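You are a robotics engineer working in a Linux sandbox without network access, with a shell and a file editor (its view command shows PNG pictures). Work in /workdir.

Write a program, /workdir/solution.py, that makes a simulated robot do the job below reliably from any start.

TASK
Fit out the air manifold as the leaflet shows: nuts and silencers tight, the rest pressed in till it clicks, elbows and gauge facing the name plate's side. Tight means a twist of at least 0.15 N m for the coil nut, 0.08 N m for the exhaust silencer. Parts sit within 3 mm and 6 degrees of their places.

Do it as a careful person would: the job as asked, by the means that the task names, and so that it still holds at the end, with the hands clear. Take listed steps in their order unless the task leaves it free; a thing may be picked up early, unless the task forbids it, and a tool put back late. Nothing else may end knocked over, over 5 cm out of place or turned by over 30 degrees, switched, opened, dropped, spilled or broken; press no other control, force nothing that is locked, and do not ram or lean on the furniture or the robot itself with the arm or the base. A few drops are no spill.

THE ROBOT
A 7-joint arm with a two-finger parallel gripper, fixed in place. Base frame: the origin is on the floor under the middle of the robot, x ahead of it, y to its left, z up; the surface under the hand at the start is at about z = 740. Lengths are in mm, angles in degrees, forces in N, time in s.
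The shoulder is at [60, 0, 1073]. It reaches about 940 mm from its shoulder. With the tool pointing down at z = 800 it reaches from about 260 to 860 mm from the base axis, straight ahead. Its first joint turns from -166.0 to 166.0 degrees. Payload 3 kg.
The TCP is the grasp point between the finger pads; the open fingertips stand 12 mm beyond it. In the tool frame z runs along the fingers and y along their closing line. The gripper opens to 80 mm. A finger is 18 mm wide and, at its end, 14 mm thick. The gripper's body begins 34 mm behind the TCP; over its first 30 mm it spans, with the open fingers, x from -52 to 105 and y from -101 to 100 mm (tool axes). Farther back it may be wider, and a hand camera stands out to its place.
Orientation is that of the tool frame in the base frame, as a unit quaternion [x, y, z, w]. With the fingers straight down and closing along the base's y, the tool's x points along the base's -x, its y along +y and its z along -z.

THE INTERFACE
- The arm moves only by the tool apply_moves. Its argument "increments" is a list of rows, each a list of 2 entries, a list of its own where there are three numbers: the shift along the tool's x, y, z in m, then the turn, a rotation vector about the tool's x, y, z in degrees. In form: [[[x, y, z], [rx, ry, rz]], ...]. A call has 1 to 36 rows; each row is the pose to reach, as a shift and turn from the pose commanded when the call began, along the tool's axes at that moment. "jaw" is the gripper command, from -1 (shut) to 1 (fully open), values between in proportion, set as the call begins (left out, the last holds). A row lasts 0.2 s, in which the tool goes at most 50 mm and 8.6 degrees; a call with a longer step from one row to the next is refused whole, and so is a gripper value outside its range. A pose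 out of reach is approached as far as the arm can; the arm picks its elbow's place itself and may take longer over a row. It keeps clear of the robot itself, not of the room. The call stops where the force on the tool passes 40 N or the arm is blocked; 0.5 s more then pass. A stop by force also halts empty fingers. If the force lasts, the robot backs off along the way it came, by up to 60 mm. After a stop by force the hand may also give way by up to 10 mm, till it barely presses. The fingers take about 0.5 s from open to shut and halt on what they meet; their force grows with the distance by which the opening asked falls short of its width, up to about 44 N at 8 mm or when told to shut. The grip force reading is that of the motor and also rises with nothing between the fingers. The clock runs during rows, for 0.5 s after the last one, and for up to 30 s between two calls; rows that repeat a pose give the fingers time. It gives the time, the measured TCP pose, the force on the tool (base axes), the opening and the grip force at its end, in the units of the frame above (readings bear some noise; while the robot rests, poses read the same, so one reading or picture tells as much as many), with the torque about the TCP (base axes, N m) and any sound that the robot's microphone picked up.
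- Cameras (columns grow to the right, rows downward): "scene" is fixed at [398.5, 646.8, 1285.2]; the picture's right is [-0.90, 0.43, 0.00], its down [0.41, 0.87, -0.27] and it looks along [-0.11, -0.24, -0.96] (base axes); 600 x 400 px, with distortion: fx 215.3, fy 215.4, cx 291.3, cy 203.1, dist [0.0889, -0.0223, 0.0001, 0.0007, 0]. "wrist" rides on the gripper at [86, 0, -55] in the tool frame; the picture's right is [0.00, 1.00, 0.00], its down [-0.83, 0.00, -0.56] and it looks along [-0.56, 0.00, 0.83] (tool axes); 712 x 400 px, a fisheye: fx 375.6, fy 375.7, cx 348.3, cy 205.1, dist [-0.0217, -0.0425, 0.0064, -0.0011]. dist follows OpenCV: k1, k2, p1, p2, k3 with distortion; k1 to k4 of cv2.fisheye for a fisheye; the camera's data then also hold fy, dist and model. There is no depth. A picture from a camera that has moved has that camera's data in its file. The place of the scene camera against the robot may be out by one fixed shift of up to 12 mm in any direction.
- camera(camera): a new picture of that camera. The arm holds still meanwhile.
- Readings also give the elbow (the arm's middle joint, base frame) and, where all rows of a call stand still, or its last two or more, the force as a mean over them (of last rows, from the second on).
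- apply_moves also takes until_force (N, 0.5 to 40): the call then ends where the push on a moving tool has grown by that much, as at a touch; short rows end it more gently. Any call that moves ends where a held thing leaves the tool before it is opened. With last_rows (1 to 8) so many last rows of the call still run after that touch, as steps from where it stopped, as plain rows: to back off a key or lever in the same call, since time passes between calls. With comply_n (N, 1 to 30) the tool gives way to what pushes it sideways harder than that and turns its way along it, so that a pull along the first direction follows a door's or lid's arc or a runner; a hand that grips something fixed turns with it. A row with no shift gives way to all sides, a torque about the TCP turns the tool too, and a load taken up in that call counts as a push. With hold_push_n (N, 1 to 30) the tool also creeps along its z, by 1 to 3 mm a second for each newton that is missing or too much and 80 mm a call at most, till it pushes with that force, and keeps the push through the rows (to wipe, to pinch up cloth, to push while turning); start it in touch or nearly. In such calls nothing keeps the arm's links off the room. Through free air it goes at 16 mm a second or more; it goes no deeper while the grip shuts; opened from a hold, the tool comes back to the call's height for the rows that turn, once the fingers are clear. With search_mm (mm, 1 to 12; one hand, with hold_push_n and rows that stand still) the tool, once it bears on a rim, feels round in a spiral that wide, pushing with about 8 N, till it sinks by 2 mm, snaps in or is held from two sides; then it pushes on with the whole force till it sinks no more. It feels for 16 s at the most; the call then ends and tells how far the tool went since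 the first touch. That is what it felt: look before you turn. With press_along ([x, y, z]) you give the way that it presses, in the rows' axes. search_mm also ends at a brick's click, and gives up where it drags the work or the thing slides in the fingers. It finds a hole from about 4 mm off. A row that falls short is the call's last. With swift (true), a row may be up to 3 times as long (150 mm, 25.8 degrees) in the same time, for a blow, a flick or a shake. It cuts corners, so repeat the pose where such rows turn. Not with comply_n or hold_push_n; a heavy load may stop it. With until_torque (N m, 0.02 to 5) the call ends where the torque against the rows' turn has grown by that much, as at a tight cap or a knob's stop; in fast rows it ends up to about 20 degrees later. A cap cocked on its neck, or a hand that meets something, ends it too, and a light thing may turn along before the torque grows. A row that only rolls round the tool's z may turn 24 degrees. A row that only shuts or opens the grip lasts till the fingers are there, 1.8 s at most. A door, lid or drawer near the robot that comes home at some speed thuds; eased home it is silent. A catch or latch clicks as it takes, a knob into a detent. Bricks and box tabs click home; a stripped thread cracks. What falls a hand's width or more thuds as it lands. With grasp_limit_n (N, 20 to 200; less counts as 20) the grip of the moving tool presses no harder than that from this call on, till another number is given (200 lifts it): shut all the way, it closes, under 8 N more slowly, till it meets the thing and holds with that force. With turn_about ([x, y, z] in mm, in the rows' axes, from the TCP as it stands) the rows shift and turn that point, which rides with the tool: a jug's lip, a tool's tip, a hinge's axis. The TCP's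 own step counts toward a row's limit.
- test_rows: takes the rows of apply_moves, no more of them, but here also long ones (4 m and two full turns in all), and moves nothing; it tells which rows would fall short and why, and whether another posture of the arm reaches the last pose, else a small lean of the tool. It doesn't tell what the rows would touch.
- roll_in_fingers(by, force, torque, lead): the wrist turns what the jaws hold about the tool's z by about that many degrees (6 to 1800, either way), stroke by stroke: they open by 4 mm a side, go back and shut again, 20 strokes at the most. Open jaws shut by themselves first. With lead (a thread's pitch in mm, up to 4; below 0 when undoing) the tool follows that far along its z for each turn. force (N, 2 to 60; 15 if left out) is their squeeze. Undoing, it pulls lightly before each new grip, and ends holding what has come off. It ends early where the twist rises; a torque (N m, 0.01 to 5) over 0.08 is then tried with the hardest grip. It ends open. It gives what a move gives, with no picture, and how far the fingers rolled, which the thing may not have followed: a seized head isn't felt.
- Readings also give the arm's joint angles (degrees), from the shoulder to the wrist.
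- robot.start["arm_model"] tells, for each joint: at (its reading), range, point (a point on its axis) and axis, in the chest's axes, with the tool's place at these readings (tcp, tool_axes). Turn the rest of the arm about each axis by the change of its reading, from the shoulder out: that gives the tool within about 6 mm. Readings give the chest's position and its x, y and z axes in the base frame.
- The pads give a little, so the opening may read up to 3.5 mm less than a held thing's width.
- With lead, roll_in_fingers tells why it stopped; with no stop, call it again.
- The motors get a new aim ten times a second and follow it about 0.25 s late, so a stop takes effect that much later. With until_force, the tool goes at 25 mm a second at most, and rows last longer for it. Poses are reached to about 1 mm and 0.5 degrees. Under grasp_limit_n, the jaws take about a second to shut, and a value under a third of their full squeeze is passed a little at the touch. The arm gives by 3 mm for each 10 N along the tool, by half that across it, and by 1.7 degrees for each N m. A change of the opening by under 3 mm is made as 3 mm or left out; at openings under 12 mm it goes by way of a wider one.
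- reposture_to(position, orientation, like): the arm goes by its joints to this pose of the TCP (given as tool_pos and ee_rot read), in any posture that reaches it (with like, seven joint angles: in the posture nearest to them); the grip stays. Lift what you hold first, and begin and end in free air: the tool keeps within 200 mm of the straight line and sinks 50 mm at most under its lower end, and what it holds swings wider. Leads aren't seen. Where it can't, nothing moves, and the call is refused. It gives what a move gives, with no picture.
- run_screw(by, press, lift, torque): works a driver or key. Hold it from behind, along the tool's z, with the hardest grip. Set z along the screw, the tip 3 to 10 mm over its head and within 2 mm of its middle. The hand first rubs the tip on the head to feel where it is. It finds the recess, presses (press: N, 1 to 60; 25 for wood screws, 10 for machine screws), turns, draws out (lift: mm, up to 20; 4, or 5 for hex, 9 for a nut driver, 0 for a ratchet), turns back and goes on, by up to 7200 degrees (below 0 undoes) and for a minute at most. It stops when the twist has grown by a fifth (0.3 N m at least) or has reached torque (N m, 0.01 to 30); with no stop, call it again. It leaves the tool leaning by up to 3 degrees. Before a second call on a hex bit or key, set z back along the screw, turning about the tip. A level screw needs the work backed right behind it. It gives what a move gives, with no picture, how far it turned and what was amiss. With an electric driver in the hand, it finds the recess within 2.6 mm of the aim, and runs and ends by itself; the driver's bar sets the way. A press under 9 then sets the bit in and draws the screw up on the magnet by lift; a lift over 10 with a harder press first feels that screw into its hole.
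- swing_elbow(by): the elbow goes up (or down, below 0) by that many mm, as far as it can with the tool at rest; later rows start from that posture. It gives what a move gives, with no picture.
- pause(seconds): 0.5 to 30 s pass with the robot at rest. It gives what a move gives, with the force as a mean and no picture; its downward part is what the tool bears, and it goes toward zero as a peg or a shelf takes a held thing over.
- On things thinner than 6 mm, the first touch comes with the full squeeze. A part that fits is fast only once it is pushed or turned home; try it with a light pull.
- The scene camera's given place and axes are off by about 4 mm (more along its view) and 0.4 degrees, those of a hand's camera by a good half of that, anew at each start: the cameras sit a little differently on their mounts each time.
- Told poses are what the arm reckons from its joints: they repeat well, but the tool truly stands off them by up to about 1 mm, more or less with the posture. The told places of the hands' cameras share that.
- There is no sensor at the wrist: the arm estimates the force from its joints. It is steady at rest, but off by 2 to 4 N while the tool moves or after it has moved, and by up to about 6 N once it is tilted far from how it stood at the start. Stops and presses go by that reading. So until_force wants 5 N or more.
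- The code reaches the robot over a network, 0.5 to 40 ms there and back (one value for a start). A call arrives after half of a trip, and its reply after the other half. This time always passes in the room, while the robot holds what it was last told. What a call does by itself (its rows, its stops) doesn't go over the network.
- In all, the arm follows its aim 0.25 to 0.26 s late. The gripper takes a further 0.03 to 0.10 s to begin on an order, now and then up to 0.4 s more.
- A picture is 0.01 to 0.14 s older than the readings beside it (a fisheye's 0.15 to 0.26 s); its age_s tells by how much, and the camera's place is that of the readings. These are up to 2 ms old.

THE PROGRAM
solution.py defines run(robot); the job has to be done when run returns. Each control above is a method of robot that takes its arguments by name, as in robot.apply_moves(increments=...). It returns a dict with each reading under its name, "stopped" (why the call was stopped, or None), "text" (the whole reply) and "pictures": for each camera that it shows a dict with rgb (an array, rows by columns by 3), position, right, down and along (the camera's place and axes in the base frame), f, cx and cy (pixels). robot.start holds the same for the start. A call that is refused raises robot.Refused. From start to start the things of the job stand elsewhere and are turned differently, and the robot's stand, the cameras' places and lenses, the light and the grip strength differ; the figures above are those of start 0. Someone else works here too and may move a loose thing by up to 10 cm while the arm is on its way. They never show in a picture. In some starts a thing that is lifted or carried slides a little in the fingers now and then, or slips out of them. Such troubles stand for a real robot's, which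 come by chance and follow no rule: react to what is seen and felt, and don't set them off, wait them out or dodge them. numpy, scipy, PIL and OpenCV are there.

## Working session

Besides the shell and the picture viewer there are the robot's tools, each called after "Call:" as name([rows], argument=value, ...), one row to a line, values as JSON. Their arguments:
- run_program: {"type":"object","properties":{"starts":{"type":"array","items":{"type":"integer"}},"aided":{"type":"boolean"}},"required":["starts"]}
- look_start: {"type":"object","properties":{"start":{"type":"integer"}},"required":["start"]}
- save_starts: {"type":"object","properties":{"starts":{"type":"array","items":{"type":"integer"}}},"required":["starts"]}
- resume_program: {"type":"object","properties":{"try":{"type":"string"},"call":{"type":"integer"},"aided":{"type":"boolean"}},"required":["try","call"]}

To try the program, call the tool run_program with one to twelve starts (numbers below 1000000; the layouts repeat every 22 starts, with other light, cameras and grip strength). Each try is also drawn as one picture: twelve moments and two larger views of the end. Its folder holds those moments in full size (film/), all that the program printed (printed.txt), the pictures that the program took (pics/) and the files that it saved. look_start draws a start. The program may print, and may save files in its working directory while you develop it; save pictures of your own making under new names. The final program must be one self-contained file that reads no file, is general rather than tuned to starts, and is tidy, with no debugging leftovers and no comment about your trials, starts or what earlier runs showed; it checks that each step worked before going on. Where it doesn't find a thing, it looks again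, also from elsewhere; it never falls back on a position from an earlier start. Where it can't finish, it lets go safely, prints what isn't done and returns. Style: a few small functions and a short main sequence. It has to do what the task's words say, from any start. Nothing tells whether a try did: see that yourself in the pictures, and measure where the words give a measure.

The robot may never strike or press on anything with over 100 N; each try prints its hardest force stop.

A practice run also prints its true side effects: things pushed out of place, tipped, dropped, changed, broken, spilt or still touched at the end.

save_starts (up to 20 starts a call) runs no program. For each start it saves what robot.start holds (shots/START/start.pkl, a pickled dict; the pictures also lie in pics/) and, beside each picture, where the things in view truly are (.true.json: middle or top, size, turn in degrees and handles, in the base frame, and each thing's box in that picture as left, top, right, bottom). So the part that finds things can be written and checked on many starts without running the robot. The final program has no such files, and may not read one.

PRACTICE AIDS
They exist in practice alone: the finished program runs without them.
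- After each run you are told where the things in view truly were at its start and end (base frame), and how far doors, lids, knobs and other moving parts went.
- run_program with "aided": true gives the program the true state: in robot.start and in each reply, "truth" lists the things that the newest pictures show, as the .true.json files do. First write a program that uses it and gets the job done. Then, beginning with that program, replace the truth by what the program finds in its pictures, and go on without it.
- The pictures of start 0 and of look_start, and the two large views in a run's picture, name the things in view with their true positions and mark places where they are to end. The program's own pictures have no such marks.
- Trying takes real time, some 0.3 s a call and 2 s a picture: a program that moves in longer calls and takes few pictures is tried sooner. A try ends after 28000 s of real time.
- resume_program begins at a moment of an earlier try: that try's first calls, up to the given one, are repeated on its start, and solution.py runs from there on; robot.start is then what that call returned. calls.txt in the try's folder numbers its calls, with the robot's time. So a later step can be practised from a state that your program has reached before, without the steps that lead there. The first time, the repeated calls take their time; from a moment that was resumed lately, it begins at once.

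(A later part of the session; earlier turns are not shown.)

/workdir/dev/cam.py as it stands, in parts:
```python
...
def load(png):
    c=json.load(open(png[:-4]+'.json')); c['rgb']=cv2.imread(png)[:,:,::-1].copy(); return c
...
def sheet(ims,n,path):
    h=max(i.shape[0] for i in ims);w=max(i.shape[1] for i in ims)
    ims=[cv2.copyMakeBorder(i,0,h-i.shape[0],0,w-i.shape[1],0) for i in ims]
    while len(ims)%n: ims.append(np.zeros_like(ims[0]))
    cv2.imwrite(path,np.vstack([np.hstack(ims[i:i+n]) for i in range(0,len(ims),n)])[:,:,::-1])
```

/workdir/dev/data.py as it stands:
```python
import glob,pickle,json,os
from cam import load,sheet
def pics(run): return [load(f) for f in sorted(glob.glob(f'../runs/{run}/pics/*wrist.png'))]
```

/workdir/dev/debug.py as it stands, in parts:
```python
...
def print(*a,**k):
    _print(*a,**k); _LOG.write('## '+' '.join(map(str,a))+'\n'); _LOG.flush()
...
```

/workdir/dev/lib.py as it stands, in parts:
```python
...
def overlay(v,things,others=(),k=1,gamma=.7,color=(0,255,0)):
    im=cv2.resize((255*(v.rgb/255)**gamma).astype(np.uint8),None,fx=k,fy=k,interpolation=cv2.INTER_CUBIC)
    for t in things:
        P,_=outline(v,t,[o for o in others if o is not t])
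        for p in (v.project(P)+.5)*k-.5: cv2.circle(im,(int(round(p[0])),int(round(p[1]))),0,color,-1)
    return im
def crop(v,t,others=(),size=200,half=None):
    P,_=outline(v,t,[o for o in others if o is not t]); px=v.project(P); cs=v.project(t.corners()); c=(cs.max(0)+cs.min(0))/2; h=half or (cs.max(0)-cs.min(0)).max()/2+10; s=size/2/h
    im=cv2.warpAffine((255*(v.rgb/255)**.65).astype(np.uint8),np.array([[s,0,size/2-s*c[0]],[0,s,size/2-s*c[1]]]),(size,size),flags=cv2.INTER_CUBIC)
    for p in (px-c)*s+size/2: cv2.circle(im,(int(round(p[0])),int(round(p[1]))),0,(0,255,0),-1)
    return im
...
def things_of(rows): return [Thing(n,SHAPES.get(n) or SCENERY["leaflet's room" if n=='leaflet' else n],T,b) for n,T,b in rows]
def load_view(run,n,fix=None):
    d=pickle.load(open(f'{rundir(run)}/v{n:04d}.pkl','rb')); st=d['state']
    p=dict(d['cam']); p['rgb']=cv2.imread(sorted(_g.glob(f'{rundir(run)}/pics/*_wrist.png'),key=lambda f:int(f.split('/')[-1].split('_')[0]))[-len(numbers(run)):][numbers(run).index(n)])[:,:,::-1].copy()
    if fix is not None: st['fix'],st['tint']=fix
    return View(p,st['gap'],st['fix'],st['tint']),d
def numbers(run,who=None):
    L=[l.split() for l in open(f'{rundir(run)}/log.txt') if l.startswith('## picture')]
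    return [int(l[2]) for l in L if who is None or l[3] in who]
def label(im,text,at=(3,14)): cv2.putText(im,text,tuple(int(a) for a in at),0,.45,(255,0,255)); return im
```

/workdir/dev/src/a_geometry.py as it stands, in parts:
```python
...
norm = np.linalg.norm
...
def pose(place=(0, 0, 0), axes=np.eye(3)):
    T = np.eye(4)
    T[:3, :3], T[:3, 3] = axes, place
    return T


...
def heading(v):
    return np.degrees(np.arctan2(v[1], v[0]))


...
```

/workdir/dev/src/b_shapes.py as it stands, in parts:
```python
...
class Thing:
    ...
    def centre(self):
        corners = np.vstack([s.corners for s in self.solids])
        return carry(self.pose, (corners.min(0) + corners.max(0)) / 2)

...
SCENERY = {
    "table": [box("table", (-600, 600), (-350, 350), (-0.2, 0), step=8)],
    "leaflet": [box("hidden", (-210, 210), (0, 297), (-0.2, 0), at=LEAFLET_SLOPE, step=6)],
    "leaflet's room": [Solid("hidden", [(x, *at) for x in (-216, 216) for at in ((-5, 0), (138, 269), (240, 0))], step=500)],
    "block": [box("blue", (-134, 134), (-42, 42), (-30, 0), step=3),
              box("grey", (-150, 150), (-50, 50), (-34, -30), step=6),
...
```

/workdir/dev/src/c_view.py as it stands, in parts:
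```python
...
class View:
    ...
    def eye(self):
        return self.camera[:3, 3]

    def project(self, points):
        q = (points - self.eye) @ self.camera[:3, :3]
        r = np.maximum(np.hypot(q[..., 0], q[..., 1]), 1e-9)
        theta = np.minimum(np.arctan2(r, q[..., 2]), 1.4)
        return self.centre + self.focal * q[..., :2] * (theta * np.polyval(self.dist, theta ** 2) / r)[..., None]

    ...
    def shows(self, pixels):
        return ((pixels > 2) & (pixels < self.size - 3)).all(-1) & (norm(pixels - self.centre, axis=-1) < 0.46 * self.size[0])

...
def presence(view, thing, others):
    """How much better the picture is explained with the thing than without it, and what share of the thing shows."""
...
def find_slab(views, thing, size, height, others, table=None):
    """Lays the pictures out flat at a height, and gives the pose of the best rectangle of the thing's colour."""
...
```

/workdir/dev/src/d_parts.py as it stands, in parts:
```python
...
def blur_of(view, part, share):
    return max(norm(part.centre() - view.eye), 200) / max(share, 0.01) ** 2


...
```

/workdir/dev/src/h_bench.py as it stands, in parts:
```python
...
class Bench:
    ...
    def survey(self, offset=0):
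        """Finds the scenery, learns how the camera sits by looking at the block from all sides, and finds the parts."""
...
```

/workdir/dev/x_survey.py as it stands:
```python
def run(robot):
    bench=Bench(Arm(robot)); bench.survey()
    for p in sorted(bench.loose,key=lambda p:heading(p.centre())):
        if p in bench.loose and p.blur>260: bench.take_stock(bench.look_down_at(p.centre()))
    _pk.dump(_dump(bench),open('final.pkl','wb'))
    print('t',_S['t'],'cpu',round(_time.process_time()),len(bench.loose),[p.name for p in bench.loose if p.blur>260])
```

Call:
run_program(starts=[33,34,35,36,37,38,39,40,41,42,43], aided=true)

```text
start 33: the program ran to its end; ended at 128 s after 87 calls; force stops 0; side effects: none; picture: runs/014_start33/film.png
truly, at the start (base frame, mm): manifold block middle [549.0, 526.0, 777.0], turned -42.0 degrees; solenoid coil middle [406.0, 364.0, 756.0], turned 59.0 degrees; solenoid coil middle [602.0, 264.0, 756.0], turned -14.0 degrees; solenoid coil middle [634.0, 146.0, 756.0], turned 154.0 degrees; coil nut middle [405.0, 437.0, 746.0], turned 36.0 degrees; coil plug middle [378.0, 486.0, 753.0], turned 56.0 degrees; elbow fitting middle [340.0, 549.0, 747.0], turned 26.0 degrees; blanking cap middle [118.0, 614.0, 747.0], turned 126.0 degrees; coil nut middle [474.0, 453.0, 746.0], turned -11.0 degrees; coil plug middle [885.0, 263.0, 753.0], turned -151.0 degrees; elbow fitting middle [169.0, 685.0, 747.0], turned -3.0 degrees; blanking cap middle [195.0, 578.0, 747.0], turned 52.0 degrees; coil nut middle [655.0, 379.0, 746.0], turned 45.0 degrees; coil plug middle [684.0, 244.0, 753.0], turned 64.0 degrees; elbow fitting middle [594.0, 609.0, 747.0], turned -100.0 degrees; blanking cap middle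 [290.0, 428.0, 747.0], turned 58.0 degrees
truly, at the end (base frame, mm): manifold block middle [549.0, 526.0, 777.0], turned -42.0 degrees; solenoid coil middle [406.0, 364.0, 756.0], turned 59.0 degrees; solenoid coil middle [602.0, 264.0, 756.0], turned -14.0 degrees; coil nut middle [405.0, 437.0, 746.0], turned 36.0 degrees; coil plug middle [378.0, 486.0, 753.0], turned 56.0 degrees; elbow fitting middle [340.0, 549.0, 747.0], turned 26.0 degrees; blanking cap middle [118.0, 614.0, 747.0], turned 126.0 degrees; coil nut middle [474.0, 453.0, 746.0], turned -11.0 degrees; coil plug middle [885.0, 263.0, 753.0], turned -151.0 degrees; elbow fitting middle [169.0, 685.0, 747.0], turned -3.0 degrees; blanking cap middle [195.0, 578.0, 747.0], turned 52.0 degrees; coil nut middle [655.0, 379.0, 746.0], turned 45.0 degrees; coil plug middle [684.0, 244.0, 753.0], turned 64.0 degrees; blanking cap middle [290.0, 428.0, 747.0], turned 58.0 degrees; exhaust silencer middle [286.0, 574.0, 748.0], turned 10.0 degrees; exhaust silencer middle [357.0, 777.0, 748.0], turned -6.0 degrees
survey 67.1 cpu 20 fix [ 0.7  2.4  1.   0.1 -0.2  0.1] parts 18 {}
t 128.4 cpu 27 18 ['nut', 'cap']

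start 34: the program crashed; ended at 71 s after 57 calls; force stops 0; side effects: none; picture: runs/014_start34/film.png
truly, at the start (base frame, mm): manifold block middle [659.0, 99.0, 777.0], turned 98.0 degrees; solenoid coil middle [648.0, -349.0, 756.0], turned 26.0 degrees; solenoid coil middle [512.0, 168.0, 756.0], turned 87.0 degrees; solenoid coil middle [529.0, 96.0, 756.0], turned -11.0 degrees; coil nut middle [797.0, -195.0, 746.0], turned -144.0 degrees; coil plug middle [442.0, 42.0, 753.0], turned -146.0 degrees; elbow fitting middle [426.0, 533.0, 747.0], turned 80.0 degrees; blanking cap middle [534.0, 218.0, 747.0], turned 63.0 degrees; coil nut middle [461.0, -86.0, 746.0], turned 117.0 degrees; coil plug middle [470.0, -16.0, 753.0], turned -86.0 degrees; elbow fitting middle [792.0, 391.0, 747.0], turned 178.0 degrees; blanking cap middle [551.0, 272.0, 747.0], turned -41.0 degrees; coil nut middle [374.0, -248.0, 746.0], turned -57.0 degrees; coil plug middle [574.0, -198.0, 753.0], turned 146.0 degrees; elbow fitting middle [524.0, 460.0, 747.0], turned 48.0 degrees; blanking cap middle [459.0, 279.0, 747.0], turned 61.0 degrees
truly, at the end (base frame, mm): manifold block middle [659.0, 99.0, 777.0], turned 98.0 degrees; solenoid coil middle [648.0, -349.0, 756.0], turned 26.0 degrees; solenoid coil middle [512.0, 168.0, 756.0], turned 87.0 degrees; solenoid coil middle [529.0, 96.0, 756.0], turned -11.0 degrees; coil nut middle [797.0, -195.0, 746.0], turned -144.0 degrees; coil plug middle [442.0, 42.0, 753.0], turned -146.0 degrees; elbow fitting middle [426.0, 533.0, 747.0], turned 80.0 degrees; blanking cap middle [534.0, 218.0, 747.0], turned 63.0 degrees; coil nut middle [461.0, -86.0, 746.0], turned 117.0 degrees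; coil plug middle [470.0, -16.0, 753.0], turned -86.0 degrees; elbow fitting middle [792.0, 391.0, 747.0], turned 178.0 degrees; blanking cap middle [551.0, 272.0, 747.0], turned -41.0 degrees; coil nut middle [374.0, -248.0, 746.0], turned -57.0 degrees; coil plug middle [574.0, -198.0, 753.0], turned 146.0 degrees; elbow fitting middle [524.0, 460.0, 747.0], turned 48.0 degrees; blanking cap middle [459.0, 279.0, 747.0], turned 61.0 degrees
Traceback (most recent call last):
  File "solution.py", line 1226, in run
    bench=Bench(Arm(robot)); bench.survey()
                             ~~~~~~~~~~~~^^
  File "solution.py", line 1206, in _bsurvey
    _survey(self,*a); print('survey',_S['t'],'cpu',round(_time.process_time()),'fix',twist_between(np.eye(4),self.fix),'parts',len(self.loose),{k:sum(p.name==k for p in self.loose) for k in COUNTS if sum(p.name==k for p in self.loose)!=COUNTS[k]})
    ~~~~~~~^^^^^^^^^
  File "solution.py", line 933, in survey
    self.scenery[name] = find_fixture(views, name, self.scenery)
                         ~~~~~~~~~~~~^^^^^^^^^^^^^^^^^^^^^^^^^^^
  File "solution.py", line 1223, in find_fixture
    r=_ff(views,name,scenery); L=inv(scenery['table'].pose); log(name,(L@r.pose)[:2,3],round(heading((L@r.pose)[:,0]),1),'leaflet',(L@scenery['leaflet'].pose)[:2,3],'agree',[round(_fit(views,r.at(r.pose@turn(Z,a)),list(scenery.values()),(1,1,.01,.01,.01,1),(2,))[1],2) for a in (0,180)])
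  File "solution.py", line 868, in find_fixture
    raise Trouble(f"the {name} was not found")
<run_path>.Trouble: the rack was not found

start 35: the program ran to its end; ended at 136 s after 89 calls; force stops 0; side effects: none; picture: runs/014_start35/film.png
truly, at the start (base frame, mm): manifold block middle [527.0, 484.0, 777.0], turned -45.0 degrees; solenoid coil middle [403.0, 454.0, 756.0], turned 90.0 degrees; solenoid coil middle [464.0, 294.0, 756.0], turned 48.0 degrees; solenoid coil middle [633.0, 270.0, 756.0], turned -132.0 degrees; coil nut middle [441.0, 394.0, 746.0], turned 47.0 degrees; coil plug middle [475.0, 167.0, 753.0], turned 75.0 degrees; elbow fitting middle [251.0, 423.0, 747.0], turned 91.0 degrees; blanking cap middle [109.0, 532.0, 747.0], turned -83.0 degrees; coil nut middle [783.0, 180.0, 746.0], turned 55.0 degrees; coil plug middle [812.0, 368.0, 753.0], turned 126.0 degrees; elbow fitting middle [391.0, 353.0, 747.0], turned 42.0 degrees; blanking cap middle [343.0, 485.0, 747.0], turned -169.0 degrees; coil nut middle [588.0, 168.0, 746.0], turned -49.0 degrees; coil plug middle [539.0, 299.0, 753.0], turned -73.0 degrees; elbow fitting middle [116.0, 753.0, 747.0], turned -170.0 degrees; blanking cap middle [229.0, 476.0, 747.0], turned 119.0 degrees
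truly, at the end (base frame, mm): manifold block middle [527.0, 484.0, 777.0], turned -45.0 degrees; solenoid coil middle [403.0, 454.0, 756.0], turned 90.0 degrees; coil plug middle [812.0, 368.0, 753.0], turned 126.0 degrees; blanking cap middle [343.0, 485.0, 747.0], turned -169.0 degrees; elbow fitting middle [116.0, 753.0, 747.0], turned -170.0 degrees; blanking cap middle [229.0, 476.0, 747.0], turned 119.0 degrees; pressure gauge middle [637.0, 518.0, 750.0], turned 166.0 degrees; exhaust silencer middle [163.0, 798.0, 748.0], turned -61.0 degrees; fittings rack middle [276.0, 665.0, 750.0], turned -45.0 degrees
survey 71.8 cpu 20 fix [ 2.2 -0.1  3.5  0.1 -0.   0.3] parts 18 {}
t 136.0 cpu 28 18 ['cap', 'nut', 'elbow']

start 36: the program ran to its end; ended at 111 s after 80 calls; force stops 0; side effects: none; picture: runs/014_start36/film.png
truly, at the start (base frame, mm): manifold block middle [615.0, 478.0, 777.0], turned -42.0 degrees; solenoid coil middle [589.0, 129.0, 756.0], turned 0.0 degrees; solenoid coil middle [757.0, 91.0, 756.0], turned 177.0 degrees; solenoid coil middle [537.0, 384.0, 756.0], turned 15.0 degrees; coil nut middle [688.0, 10.0, 746.0], turned 124.0 degrees; coil plug middle [853.0, 110.0, 753.0], turned -179.0 degrees; elbow fitting middle [480.0, 665.0, 747.0], turned 31.0 degrees; blanking cap middle [222.0, 744.0, 747.0], turned 100.0 degrees; coil nut middle [434.0, 322.0, 746.0], turned -114.0 degrees; coil plug middle [565.0, 310.0, 753.0], turned 124.0 degrees; elbow fitting middle [436.0, 777.0, 747.0], turned 37.0 degrees; blanking cap middle [229.0, 433.0, 747.0], turned -23.0 degrees; coil nut middle [498.0, 248.0, 746.0], turned -92.0 degrees; coil plug middle [833.0, 326.0, 753.0], turned -88.0 degrees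; elbow fitting middle [490.0, 444.0, 747.0], turned -39.0 degrees; blanking cap middle [408.0, 411.0, 747.0], turned -128.0 degrees
truly, at the end (base frame, mm): manifold block middle [615.0, 478.0, 777.0], turned -42.0 degrees; solenoid coil middle [589.0, 129.0, 756.0], turned 0.0 degrees; solenoid coil middle [757.0, 91.0, 756.0], turned 177.0 degrees; solenoid coil middle [537.0, 384.0, 756.0], turned 15.0 degrees; coil nut middle [688.0, 10.0, 746.0], turned 124.0 degrees; coil plug middle [853.0, 110.0, 753.0], turned -179.0 degrees; elbow fitting middle [480.0, 665.0, 747.0], turned 31.0 degrees; blanking cap middle [222.0, 744.0, 747.0], turned 100.0 degrees; coil nut middle [434.0, 322.0, 746.0], turned -114.0 degrees; coil plug middle [565.0, 310.0, 753.0], turned 124.0 degrees; elbow fitting middle [436.0, 777.0, 747.0], turned 37.0 degrees; blanking cap middle [229.0, 433.0, 747.0], turned -23.0 degrees; coil nut middle [498.0, 248.0, 746.0], turned -92.0 degrees; coil plug middle [833.0, 326.0, 753.0], turned -88.0 degrees; elbow fitting middle [490.0, 444.0, 747.0], turned -39.0 degrees; blanking cap middle [408.0, 411.0, 747.0], turned -128.0 degrees
survey 67.2 cpu 18 fix [-0.5  0.6  0.9 -0.2 -0.   0. ] parts 18 {}
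t 111.3 cpu 23 18 ['plug', 'cap', 'silencer']

start 37: the program ran to its end; ended at 118 s after 83 calls; force stops 0; side effects: none; picture: runs/014_start37/film.png
truly, at the start (base frame, mm): manifold block middle [456.0, 484.0, 777.0], turned -45.0 degrees; solenoid coil middle [465.0, 333.0, 756.0], turned 122.0 degrees; solenoid coil middle [812.0, 209.0, 756.0], turned -50.0 degrees; solenoid coil middle [605.0, 224.0, 756.0], turned 174.0 degrees; coil nut middle [708.0, 135.0, 746.0], turned 160.0 degrees; coil plug middle [332.0, 290.0, 753.0], turned -77.0 degrees; elbow fitting middle [259.0, 522.0, 747.0], turned -60.0 degrees; blanking cap middle [354.0, 683.0, 747.0], turned -121.0 degrees; coil nut middle [422.0, 115.0, 746.0], turned -168.0 degrees; coil plug middle [757.0, 377.0, 753.0], turned 179.0 degrees; elbow fitting middle [381.0, 447.0, 747.0], turned -16.0 degrees; blanking cap middle [336.0, 475.0, 747.0], turned 49.0 degrees; coil nut middle [755.0, 455.0, 746.0], turned 95.0 degrees; coil plug middle [459.0, 193.0, 753.0], turned -156.0 degrees; elbow fitting middle [410.0, 655.0, 747.0], turned -167.0 degrees; blanking cap middle [491.0, 608.0, 747.0], turned 179.0 degrees
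truly, at the end (base frame, mm): manifold block middle [456.0, 484.0, 777.0], turned -45.0 degrees; solenoid coil middle [465.0, 333.0, 756.0], turned 122.0 degrees; solenoid coil middle [812.0, 209.0, 756.0], turned -50.0 degrees; solenoid coil middle [605.0, 224.0, 756.0], turned 174.0 degrees; coil nut middle [708.0, 135.0, 746.0], turned 160.0 degrees; coil plug middle [332.0, 290.0, 753.0], turned -77.0 degrees; elbow fitting middle [259.0, 522.0, 747.0], turned -60.0 degrees; blanking cap middle [354.0, 683.0, 747.0], turned -121.0 degrees; coil nut middle [422.0, 115.0, 746.0], turned -168.0 degrees; coil plug middle [757.0, 377.0, 753.0], turned 179.0 degrees; elbow fitting middle [381.0, 447.0, 747.0], turned -16.0 degrees; blanking cap middle [336.0, 475.0, 747.0], turned 49.0 degrees; coil nut middle [755.0, 455.0, 746.0], turned 95.0 degrees; coil plug middle [459.0, 193.0, 753.0], turned -156.0 degrees; pressure gauge middle [263.0, 428.0, 750.0], turned 30.0 degrees; exhaust silencer middle [558.0, 521.0, 748.0], turned -14.0 degrees
survey 63.5 cpu 20 fix [-0.1  0.3 -2.6 -0.4  0.2  0. ] parts 19 {'plug': 4}
t 118.0 cpu 28 19 ['plug', 'coil']

start 38: the program ran to its end; ended at 108 s after 79 calls; force stops 0; side effects: none; picture: runs/014_start38/film.png
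truly, at the start (base frame, mm): manifold block middle [491.0, 449.0, 777.0], turned -45.0 degrees; solenoid coil middle [639.0, 436.0, 756.0], turned -2.0 degrees; solenoid coil middle [632.0, 174.0, 756.0], turned -111.0 degrees; solenoid coil middle [664.0, 19.0, 756.0], turned 76.0 degrees; coil nut middle [515.0, 113.0, 746.0], turned -77.0 degrees; coil plug middle [703.0, 369.0, 753.0], turned -137.0 degrees; elbow fitting middle [384.0, 760.0, 747.0], turned -138.0 degrees; blanking cap middle [376.0, 392.0, 747.0], turned 71.0 degrees; coil nut middle [579.0, 138.0, 746.0], turned -144.0 degrees; coil plug middle [562.0, 221.0, 753.0], turned 146.0 degrees; elbow fitting middle [398.0, 358.0, 747.0], turned 3.0 degrees; blanking cap middle [157.0, 556.0, 747.0], turned 45.0 degrees; coil nut middle [354.0, 182.0, 746.0], turned 9.0 degrees; coil plug middle [703.0, 150.0, 753.0], turned -84.0 degrees; elbow fitting middle [223.0, 494.0, 747.0], turned 8.0 degrees; blanking cap middle [366.0, 693.0, 747.0], turned -59.0 degrees
truly, at the end (base frame, mm): manifold block middle [491.0, 449.0, 777.0], turned -45.0 degrees; solenoid coil middle [639.0, 436.0, 756.0], turned -2.0 degrees; solenoid coil middle [632.0, 174.0, 756.0], turned -111.0 degrees; solenoid coil middle [664.0, 19.0, 756.0], turned 76.0 degrees; coil nut middle [515.0, 113.0, 746.0], turned -77.0 degrees; coil plug middle [703.0, 369.0, 753.0], turned -137.0 degrees; elbow fitting middle [384.0, 760.0, 747.0], turned -138.0 degrees; blanking cap middle [376.0, 392.0, 747.0], turned 71.0 degrees; coil nut middle [579.0, 138.0, 746.0], turned -144.0 degrees; coil plug middle [562.0, 221.0, 753.0], turned 146.0 degrees; elbow fitting middle [398.0, 358.0, 747.0], turned 3.0 degrees; coil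 nut middle [354.0, 182.0, 746.0], turned 9.0 degrees; coil plug middle [703.0, 150.0, 753.0], turned -84.0 degrees; elbow fitting middle [223.0, 494.0, 747.0], turned 8.0 degrees; blanking cap middle [366.0, 693.0, 747.0], turned -59.0 degrees; pressure gauge middle [526.0, 568.0, 750.0], turned 9.0 degrees
survey 62.3 cpu 18 fix [-0.3  2.8 -3.6 -0.2 -0.1  0.2] parts 18 {}
t 108.1 cpu 25 18 ['cap']

start 39: the program ran to its end; ended at 117 s after 81 calls; force stops 0; side effects: none; picture: runs/014_start39/film.png
truly, at the start (base frame, mm): manifold block middle [431.0, 452.0, 777.0], turned 31.0 degrees; solenoid coil middle [671.0, 179.0, 756.0], turned 163.0 degrees; solenoid coil middle [514.0, 183.0, 756.0], turned 92.0 degrees; solenoid coil middle [732.0, 78.0, 756.0], turned -123.0 degrees; coil nut middle [528.0, 378.0, 746.0], turned -130.0 degrees; coil plug middle [614.0, 445.0, 753.0], turned -111.0 degrees; elbow fitting middle [295.0, 518.0, 747.0], turned -127.0 degrees; coil nut middle [695.0, 16.0, 746.0], turned 53.0 degrees; coil plug middle [556.0, 295.0, 753.0], turned 135.0 degrees; blanking cap middle [424.0, 607.0, 747.0], turned -153.0 degrees; coil nut middle [620.0, 232.0, 746.0], turned 108.0 degrees; coil plug middle [573.0, 80.0, 753.0], turned 125.0 degrees; elbow fitting middle [100.0, 519.0, 747.0], turned -108.0 degrees; blanking cap middle [451.0, 681.0, 747.0], turned 176.0 degrees; pressure gauge middle [385.0, 806.0, 750.0], turned -139.0 degrees; exhaust silencer middle [127.0, 655.0, 748.0], turned 173.0 degrees
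truly, at the end (base frame, mm): manifold block middle [431.0, 452.0, 777.0], turned 31.0 degrees; solenoid coil middle [671.0, 179.0, 756.0], turned 163.0 degrees; solenoid coil middle [514.0, 183.0, 756.0], turned 92.0 degrees; solenoid coil middle [732.0, 78.0, 756.0], turned -123.0 degrees; coil nut middle [528.0, 378.0, 746.0], turned -130.0 degrees; coil plug middle [614.0, 445.0, 753.0], turned -111.0 degrees; elbow fitting middle [295.0, 518.0, 747.0], turned -127.0 degrees; blanking cap middle [225.0, 809.0, 747.0], turned 29.0 degrees; coil nut middle [695.0, 16.0, 746.0], turned 53.0 degrees; coil plug middle [556.0, 295.0, 753.0], turned 135.0 degrees; elbow fitting middle [136.0, 773.0, 747.0], turned -9.0 degrees; coil nut middle [620.0, 232.0, 746.0], turned 108.0 degrees; coil plug middle [573.0, 80.0, 753.0], turned 125.0 degrees; elbow fitting middle [100.0, 519.0, 747.0], turned -108.0 degrees; pressure gauge middle [385.0, 806.0, 750.0], turned -139.0 degrees; exhaust silencer middle [127.0, 655.0, 748.0], turned 173.0 degrees
survey 73.9 cpu 19 fix [-1.4  3.2 -1.3  0.1  0.3 -0. ] parts 18 {}
t 117.3 cpu 25 18 ['coil']

start 40: the program ran to its end; ended at 119 s after 84 calls; force stops 0; side effects: none; picture: runs/014_start40/film.png
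truly, at the start (base frame, mm): manifold block middle [475.0, 395.0, 777.0], turned 70.0 degrees; solenoid coil middle [700.0, -4.0, 756.0], turned -8.0 degrees; solenoid coil middle [797.0, 75.0, 756.0], turned 26.0 degrees; solenoid coil middle [535.0, 168.0, 756.0], turned -19.0 degrees; coil nut middle [623.0, 236.0, 746.0], turned 42.0 degrees; coil plug middle [789.0, 364.0, 753.0], turned 115.0 degrees; elbow fitting middle [435.0, 657.0, 747.0], turned 179.0 degrees; blanking cap middle [241.0, 529.0, 747.0], turned -108.0 degrees; coil nut middle [700.0, 90.0, 746.0], turned 60.0 degrees; coil plug middle [721.0, 180.0, 753.0], turned -8.0 degrees; elbow fitting middle [602.0, 553.0, 747.0], turned -34.0 degrees; blanking cap middle [338.0, 483.0, 747.0], turned -67.0 degrees; coil nut middle [677.0, 247.0, 746.0], turned 66.0 degrees; coil plug middle [870.0, 340.0, 753.0], turned 60.0 degrees; elbow fitting middle [388.0, 512.0, 747.0], turned -125.0 degrees; blanking cap middle [230.0, 449.0, 747.0], turned -17.0 degrees
truly, at the end (base frame, mm): manifold block middle [475.0, 395.0, 777.0], turned 70.0 degrees; solenoid coil middle [700.0, -4.0, 756.0], turned -8.0 degrees; solenoid coil middle [797.0, 75.0, 756.0], turned 26.0 degrees; solenoid coil middle [535.0, 168.0, 756.0], turned -19.0 degrees; coil nut middle [623.0, 236.0, 746.0], turned 42.0 degrees; coil plug middle [789.0, 364.0, 753.0], turned 115.0 degrees; elbow fitting middle [435.0, 657.0, 747.0], turned 179.0 degrees; blanking cap middle [241.0, 529.0, 747.0], turned -108.0 degrees; coil nut middle [700.0, 90.0, 746.0], turned 60.0 degrees; coil plug middle [721.0, 180.0, 753.0], turned -8.0 degrees; elbow fitting middle [602.0, 553.0, 747.0], turned -34.0 degrees; blanking cap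 middle [338.0, 483.0, 747.0], turned -67.0 degrees; coil nut middle [677.0, 247.0, 746.0], turned 66.0 degrees; coil plug middle [870.0, 340.0, 753.0], turned 60.0 degrees; elbow fitting middle [388.0, 512.0, 747.0], turned -125.0 degrees; blanking cap middle [230.0, 449.0, 747.0], turned -17.0 degrees
survey 67.7 cpu 20 fix [-1.1 -0.7  7.2 -0.2 -0.   0.1] parts 18 {}
t 118.8 cpu 27 18 ['coil', 'cap', 'cap']

start 41: the program ran to its end; ended at 130 s after 93 calls; force stops 0; side effects: none; picture: runs/014_start41/film.png
truly, at the start (base frame, mm): manifold block middle [476.0, 423.0, 777.0], turned -39.0 degrees; solenoid coil middle [626.0, 52.0, 756.0], turned -122.0 degrees; solenoid coil middle [525.0, 111.0, 756.0], turned 82.0 degrees; solenoid coil middle [340.0, 143.0, 756.0], turned 111.0 degrees; coil nut middle [583.0, 209.0, 746.0], turned 155.0 degrees; coil plug middle [452.0, 244.0, 753.0], turned 117.0 degrees; elbow fitting middle [155.0, 469.0, 759.0], turned 137.0 degrees; blanking cap middle [160.0, 793.0, 747.0], turned 127.0 degrees; coil nut middle [807.0, 195.0, 746.0], turned 32.0 degrees; coil plug middle [653.0, -39.0, 753.0], turned 114.0 degrees; elbow fitting middle [355.0, 396.0, 747.0], turned 41.0 degrees; blanking cap middle [402.0, 347.0, 747.0], turned -6.0 degrees; coil nut middle [666.0, 320.0, 746.0], turned 155.0 degrees; coil plug middle [491.0, 190.0, 753.0], turned 98.0 degrees; elbow fitting middle [284.0, 363.0, 747.0], turned 31.0 degrees; blanking cap middle [342.0, 310.0, 747.0], turned 140.0 degrees
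truly, at the end (base frame, mm): manifold block middle [476.0, 423.0, 777.0], turned -39.0 degrees; blanking cap middle [160.0, 793.0, 747.0], turned 127.0 degrees; pressure gauge middle [253.0, 665.0, 750.0], turned -134.0 degrees; exhaust silencer middle [392.0, 613.0, 748.0], turned 33.0 degrees; fittings rack middle [180.0, 534.0, 750.0], turned -44.0 degrees
survey 66.3 cpu 20 fix [ 2.7  1.8 -2.   0.  -0.   0.1] parts 18 {}
t 129.5 cpu 27 18 ['nut', 'elbow']

start 42: the program ran to its end; ended at 113 s after 80 calls; force stops 0; side effects: none; picture: runs/014_start42/film.png
truly, at the start (base frame, mm): manifold block middle [340.0, 329.0, 777.0], turned 136.0 degrees; solenoid coil middle [748.0, 111.0, 756.0], turned 19.0 degrees; solenoid coil middle [701.0, 42.0, 756.0], turned 104.0 degrees; solenoid coil middle [603.0, 208.0, 756.0], turned -133.0 degrees; coil nut middle [386.0, 449.0, 746.0], turned -94.0 degrees; coil plug middle [458.0, 484.0, 753.0], turned -114.0 degrees; elbow fitting middle [168.0, 510.0, 747.0], turned -82.0 degrees; blanking cap middle [370.0, 574.0, 747.0], turned -92.0 degrees; coil nut middle [593.0, 141.0, 746.0], turned -170.0 degrees; coil plug middle [603.0, 455.0, 753.0], turned 43.0 degrees; elbow fitting middle [328.0, 481.0, 747.0], turned -32.0 degrees; blanking cap middle [481.0, 596.0, 747.0], turned -113.0 degrees; coil nut middle [839.0, 242.0, 746.0], turned 128.0 degrees; coil plug middle [476.0, 95.0, 753.0], turned -88.0 degrees; elbow fitting middle [103.0, 847.0, 747.0], turned -35.0 degrees; blanking cap middle [64.0, 483.0, 747.0], turned -4.0 degrees
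truly, at the end (base frame, mm): manifold block middle [340.0, 329.0, 777.0], turned 136.0 degrees; solenoid coil middle [748.0, 111.0, 756.0], turned 19.0 degrees; solenoid coil middle [701.0, 42.0, 756.0], turned 104.0 degrees; solenoid coil middle [603.0, 208.0, 756.0], turned -133.0 degrees; coil nut middle [386.0, 449.0, 746.0], turned -94.0 degrees; coil plug middle [458.0, 484.0, 753.0], turned -114.0 degrees; blanking cap middle [370.0, 574.0, 747.0], turned -92.0 degrees; coil nut middle [593.0, 141.0, 746.0], turned -170.0 degrees; coil plug middle [603.0, 455.0, 753.0], turned 43.0 degrees; elbow fitting middle [328.0, 481.0, 747.0], turned -32.0 degrees; blanking cap middle [481.0, 596.0, 747.0], turned -113.0 degrees; coil nut middle [839.0, 242.0, 746.0], turned 128.0 degrees; coil plug middle [476.0, 95.0, 753.0], turned -88.0 degrees; elbow fitting middle [103.0, 847.0, 747.0], turned -35.0 degrees; pressure gauge middle [33.0, 646.0, 750.0], turned -74.0 degrees; exhaust silencer middle [150.0, 799.0, 748.0], turned 133.0 degrees
survey 68.7 cpu 17 fix [-2.1 -2.   1.3 -0.2  0.1  0.3] parts 18 {}
t 113.3 cpu 25 18 ['nut', 'gauge']

start 43: the program ran to its end; ended at 135 s after 93 calls; force stops 0; side effects: none; picture: runs/014_start43/film.png
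truly, at the start (base frame, mm): manifold block middle [472.0, 341.0, 777.0], turned -42.0 degrees; solenoid coil middle [295.0, 323.0, 756.0], turned -47.0 degrees; solenoid coil middle [555.0, 503.0, 756.0], turned -86.0 degrees; solenoid coil middle [579.0, 84.0, 756.0], turned 66.0 degrees; coil nut middle [329.0, 200.0, 746.0], turned -169.0 degrees; coil plug middle [881.0, 256.0, 753.0], turned -146.0 degrees; elbow fitting middle [122.0, 432.0, 747.0], turned 91.0 degrees; blanking cap middle [322.0, 468.0, 747.0], turned -67.0 degrees; coil nut middle [451.0, 191.0, 746.0], turned 55.0 degrees; coil plug middle [786.0, 452.0, 753.0], turned -24.0 degrees; elbow fitting middle [367.0, 540.0, 747.0], turned 64.0 degrees; blanking cap middle [202.0, 350.0, 747.0], turned -31.0 degrees; coil nut middle [658.0, 124.0, 746.0], turned 104.0 degrees; coil plug middle [508.0, 154.0, 753.0], turned -69.0 degrees; elbow fitting middle [322.0, 693.0, 747.0], turned -125.0 degrees; blanking cap middle [505.0, 554.0, 747.0], turned -146.0 degrees
truly, at the end (base frame, mm): manifold block middle [472.0, 341.0, 777.0], turned -42.0 degrees; solenoid coil middle [295.0, 323.0, 756.0], turned -47.0 degrees; solenoid coil middle [555.0, 503.0, 756.0], turned -86.0 degrees; solenoid coil middle [579.0, 84.0, 756.0], turned 66.0 degrees; coil nut middle [329.0, 200.0, 746.0], turned -169.0 degrees; coil plug middle [881.0, 256.0, 753.0], turned -146.0 degrees; elbow fitting middle [122.0, 432.0, 747.0], turned 91.0 degrees; coil nut middle [451.0, 191.0, 746.0], turned 55.0 degrees; coil plug middle [786.0, 452.0, 753.0], turned -24.0 degrees; elbow fitting middle [367.0, 540.0, 747.0], turned 64.0 degrees; coil nut middle [658.0, 124.0, 746.0], turned 104.0 degrees; coil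 plug middle [508.0, 154.0, 753.0], turned -69.0 degrees; elbow fitting middle [322.0, 693.0, 747.0], turned -125.0 degrees; blanking cap middle [505.0, 554.0, 747.0], turned -146.0 degrees; pressure gauge middle [169.0, 498.0, 750.0], turned -161.0 degrees; exhaust silencer middle [228.0, 799.0, 748.0], turned 5.0 degrees
survey 64.5 cpu 19 fix [ 0.8  1.  -2.8 -0.   0.2  0.1] parts 18 {}
t 134.7 cpu 27 18 ['plug', 'elbow', 'gauge']
```

```bash
cd /workdir/dev
for s in 33 34 35 36 37 38 39 40 41 42 43; do echo $s $(grep -E "^## (block|rack|plug rack)|find_table leaf" ../runs/014_start$s/log.txt | sed 's/np.float64//g; s/tool axes.*agree/ag/; s/leaflet \[/L[/; s/## *//; s/fit find_table//' | tr -d '()' ); done
cat > t1.py <<'E'
from lib import *
ims=[]
run='014_start34'; st=load_view(run,numbers(run)[-1])[1]['state']; sc=things_of(st['scenery'])
V=[load_view(run,n,(st['fix'],st['tint']))[0] for n in numbers(run)[:13]]
r=Thing('rack',SCENERY['rack'],np.eye(4)); r.pose=find_slab(V,r,(220,130),760,sc[1:],sc[0]); print(r.pose[:3,3],heading(r.pose[:,0]))
V.sort(key=lambda v:norm(v.project(r.centre())-v.centre)); ims+=[overlay(v,sc[1:]+[r],sc,color=(255,0,255)) for v in V[:2]]
for run,sel in (('014_start37',lambda p:p.name=='plug'),('014_start41',lambda p:p.name=='elbow')):
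    F=pickle.load(open(f'../runs/{run}/final.pkl','rb')); sc=things_of(F['scenery']); L=things_of(F['loose'])
    V=[load_view(run,n,(F['fix'],F['tint']))[0] for n in numbers(run)]; row=[]
    for p in filter(sel,L):
        v=min((v for v in V if v.shows(v.project(p.centre()))),key=lambda v:blur_of(v,p,presence(v,p,sc)[1])); row.append(label(crop(v,p,sc+L,178,45),'%s %d'%(p.centre().round(),p.blur)))
    ims.append(np.hstack(row))
sheet(ims,2,'/tmp/a.png')
E
python3 t1.py
```

```text
33 leaflet ag 0.58 block [ 39.9 -23.8] 2.9 L[ 8.3 132.5] agree [0.27, 0.12] rack [-301.2 -69.2] 0.0 L[ 8.3 132.5] agree [0.56, 0.29] plug rack [304.5 0.5] 180.0 L[ 8.3 132.5] agree [0.56, 0.56]
34 leaflet ag 0.36 block [ 27. -35.8] -172.1 L[ 58. 113.9] agree [0.1, 0.07]
35 leaflet ag 0.30 block [ -1.2 -21.5] 0.3 L[ -1. 123.7] agree [0.2, 0.09] rack [-305.2 -72.6] 0.2 L[ -1. 123.7] agree [0.61, 0.3] plug rack [299.8 -0.7] -179.8 L[ -1. 123.7] agree [0.65, 0.65]
36 leaflet ag 0.67 block [14.8 38.2] 3.0 L[-18.2 121. ] agree [0.28, 0.14] rack [-326.9 -72.1] 0.1 L[-18.2 121. ] agree [0.67, 0.32] plug rack [297.3 -0. ] -0.1 L[-18.2 121. ] agree [0.66, 0.66]
37 leaflet ag 0.66 block [ 2.4 -19.3] 0.3 L[-11.5 130.6] agree [0.2, 0.09] rack [-301.4 -70.5] 0.2 L[-11.5 130.6] agree [0.68, 0.31] plug rack [303.3 1.3] 0.2 L[-11.5 130.6] agree [0.67, 0.67]
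38 leaflet ag 0.54 block [ 7.2 -18.4] 0.1 L[ 65.5 132.1] agree [0.19, 0.09] rack [-297.1 -68.4] 0.0 L[ 65.5 132.1] agree [0.71, 0.31] plug rack [308.1 1.4] -0.1 L[ 65.5 132.1] agree [0.67, 0.67]
39 leaflet ag 0.71 block [ -49.3 -109.5] 75.6 L[ 2.6 131.3] agree [0.2, 0.1] rack [-309.8 -69.4] 0.1 L[ 2.6 131.3] agree [0.63, 0.31] plug rack [295.6 1.8] -179.9 L[ 2.6 131.3] agree [0.62, 0.62]
40 leaflet ag 0.36 block [ -23.4 -119. ] 114.5 L[-19.1 132.5] agree [0.16, 0.08] rack [-304. -69.] -0.2 L[-19.1 132.5] agree [0.61, 0.32] plug rack [300.9 -0.5] 179.8 L[-19.1 132.5] agree [0.62, 0.62]
41 leaflet ag 0.52 block [9. 0.7] 6.0 L[ 79.6 124.9] agree [0.26, 0.1] rack [-277. -132.2] 1.5 L[ 79.6 124.9] agree [0.7, 0.35] plug rack [302.1 1.6] -179.7 L[ 79.6 124.9] agree [0.74, 0.74]
42 leaflet ag 0.55 block [ 28.8 -213.6] -178.6 L[ 15.9 135.6] agree [0.53, 0.17] rack [-302. -70.8] -0.1 L[ 15.9 135.6] agree [0.67, 0.3] plug rack [303.2 -2.1] -0.2 L[ 15.9 135.6] agree [0.72, 0.72]
43 leaflet ag 0.51 block [ 63.7 -110.3] 3.0 L[-40.9 128.5] agree [0.25, 0.1] rack [-302.4 -72.1] 0.3 L[-40.9 128.5] agree [0.74, 0.31] plug rack [302. 0.6] -179.8 L[-40.9 128.5] agree [0.7, 0.7]
[616.1 421.1 760. ] 90.0
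```

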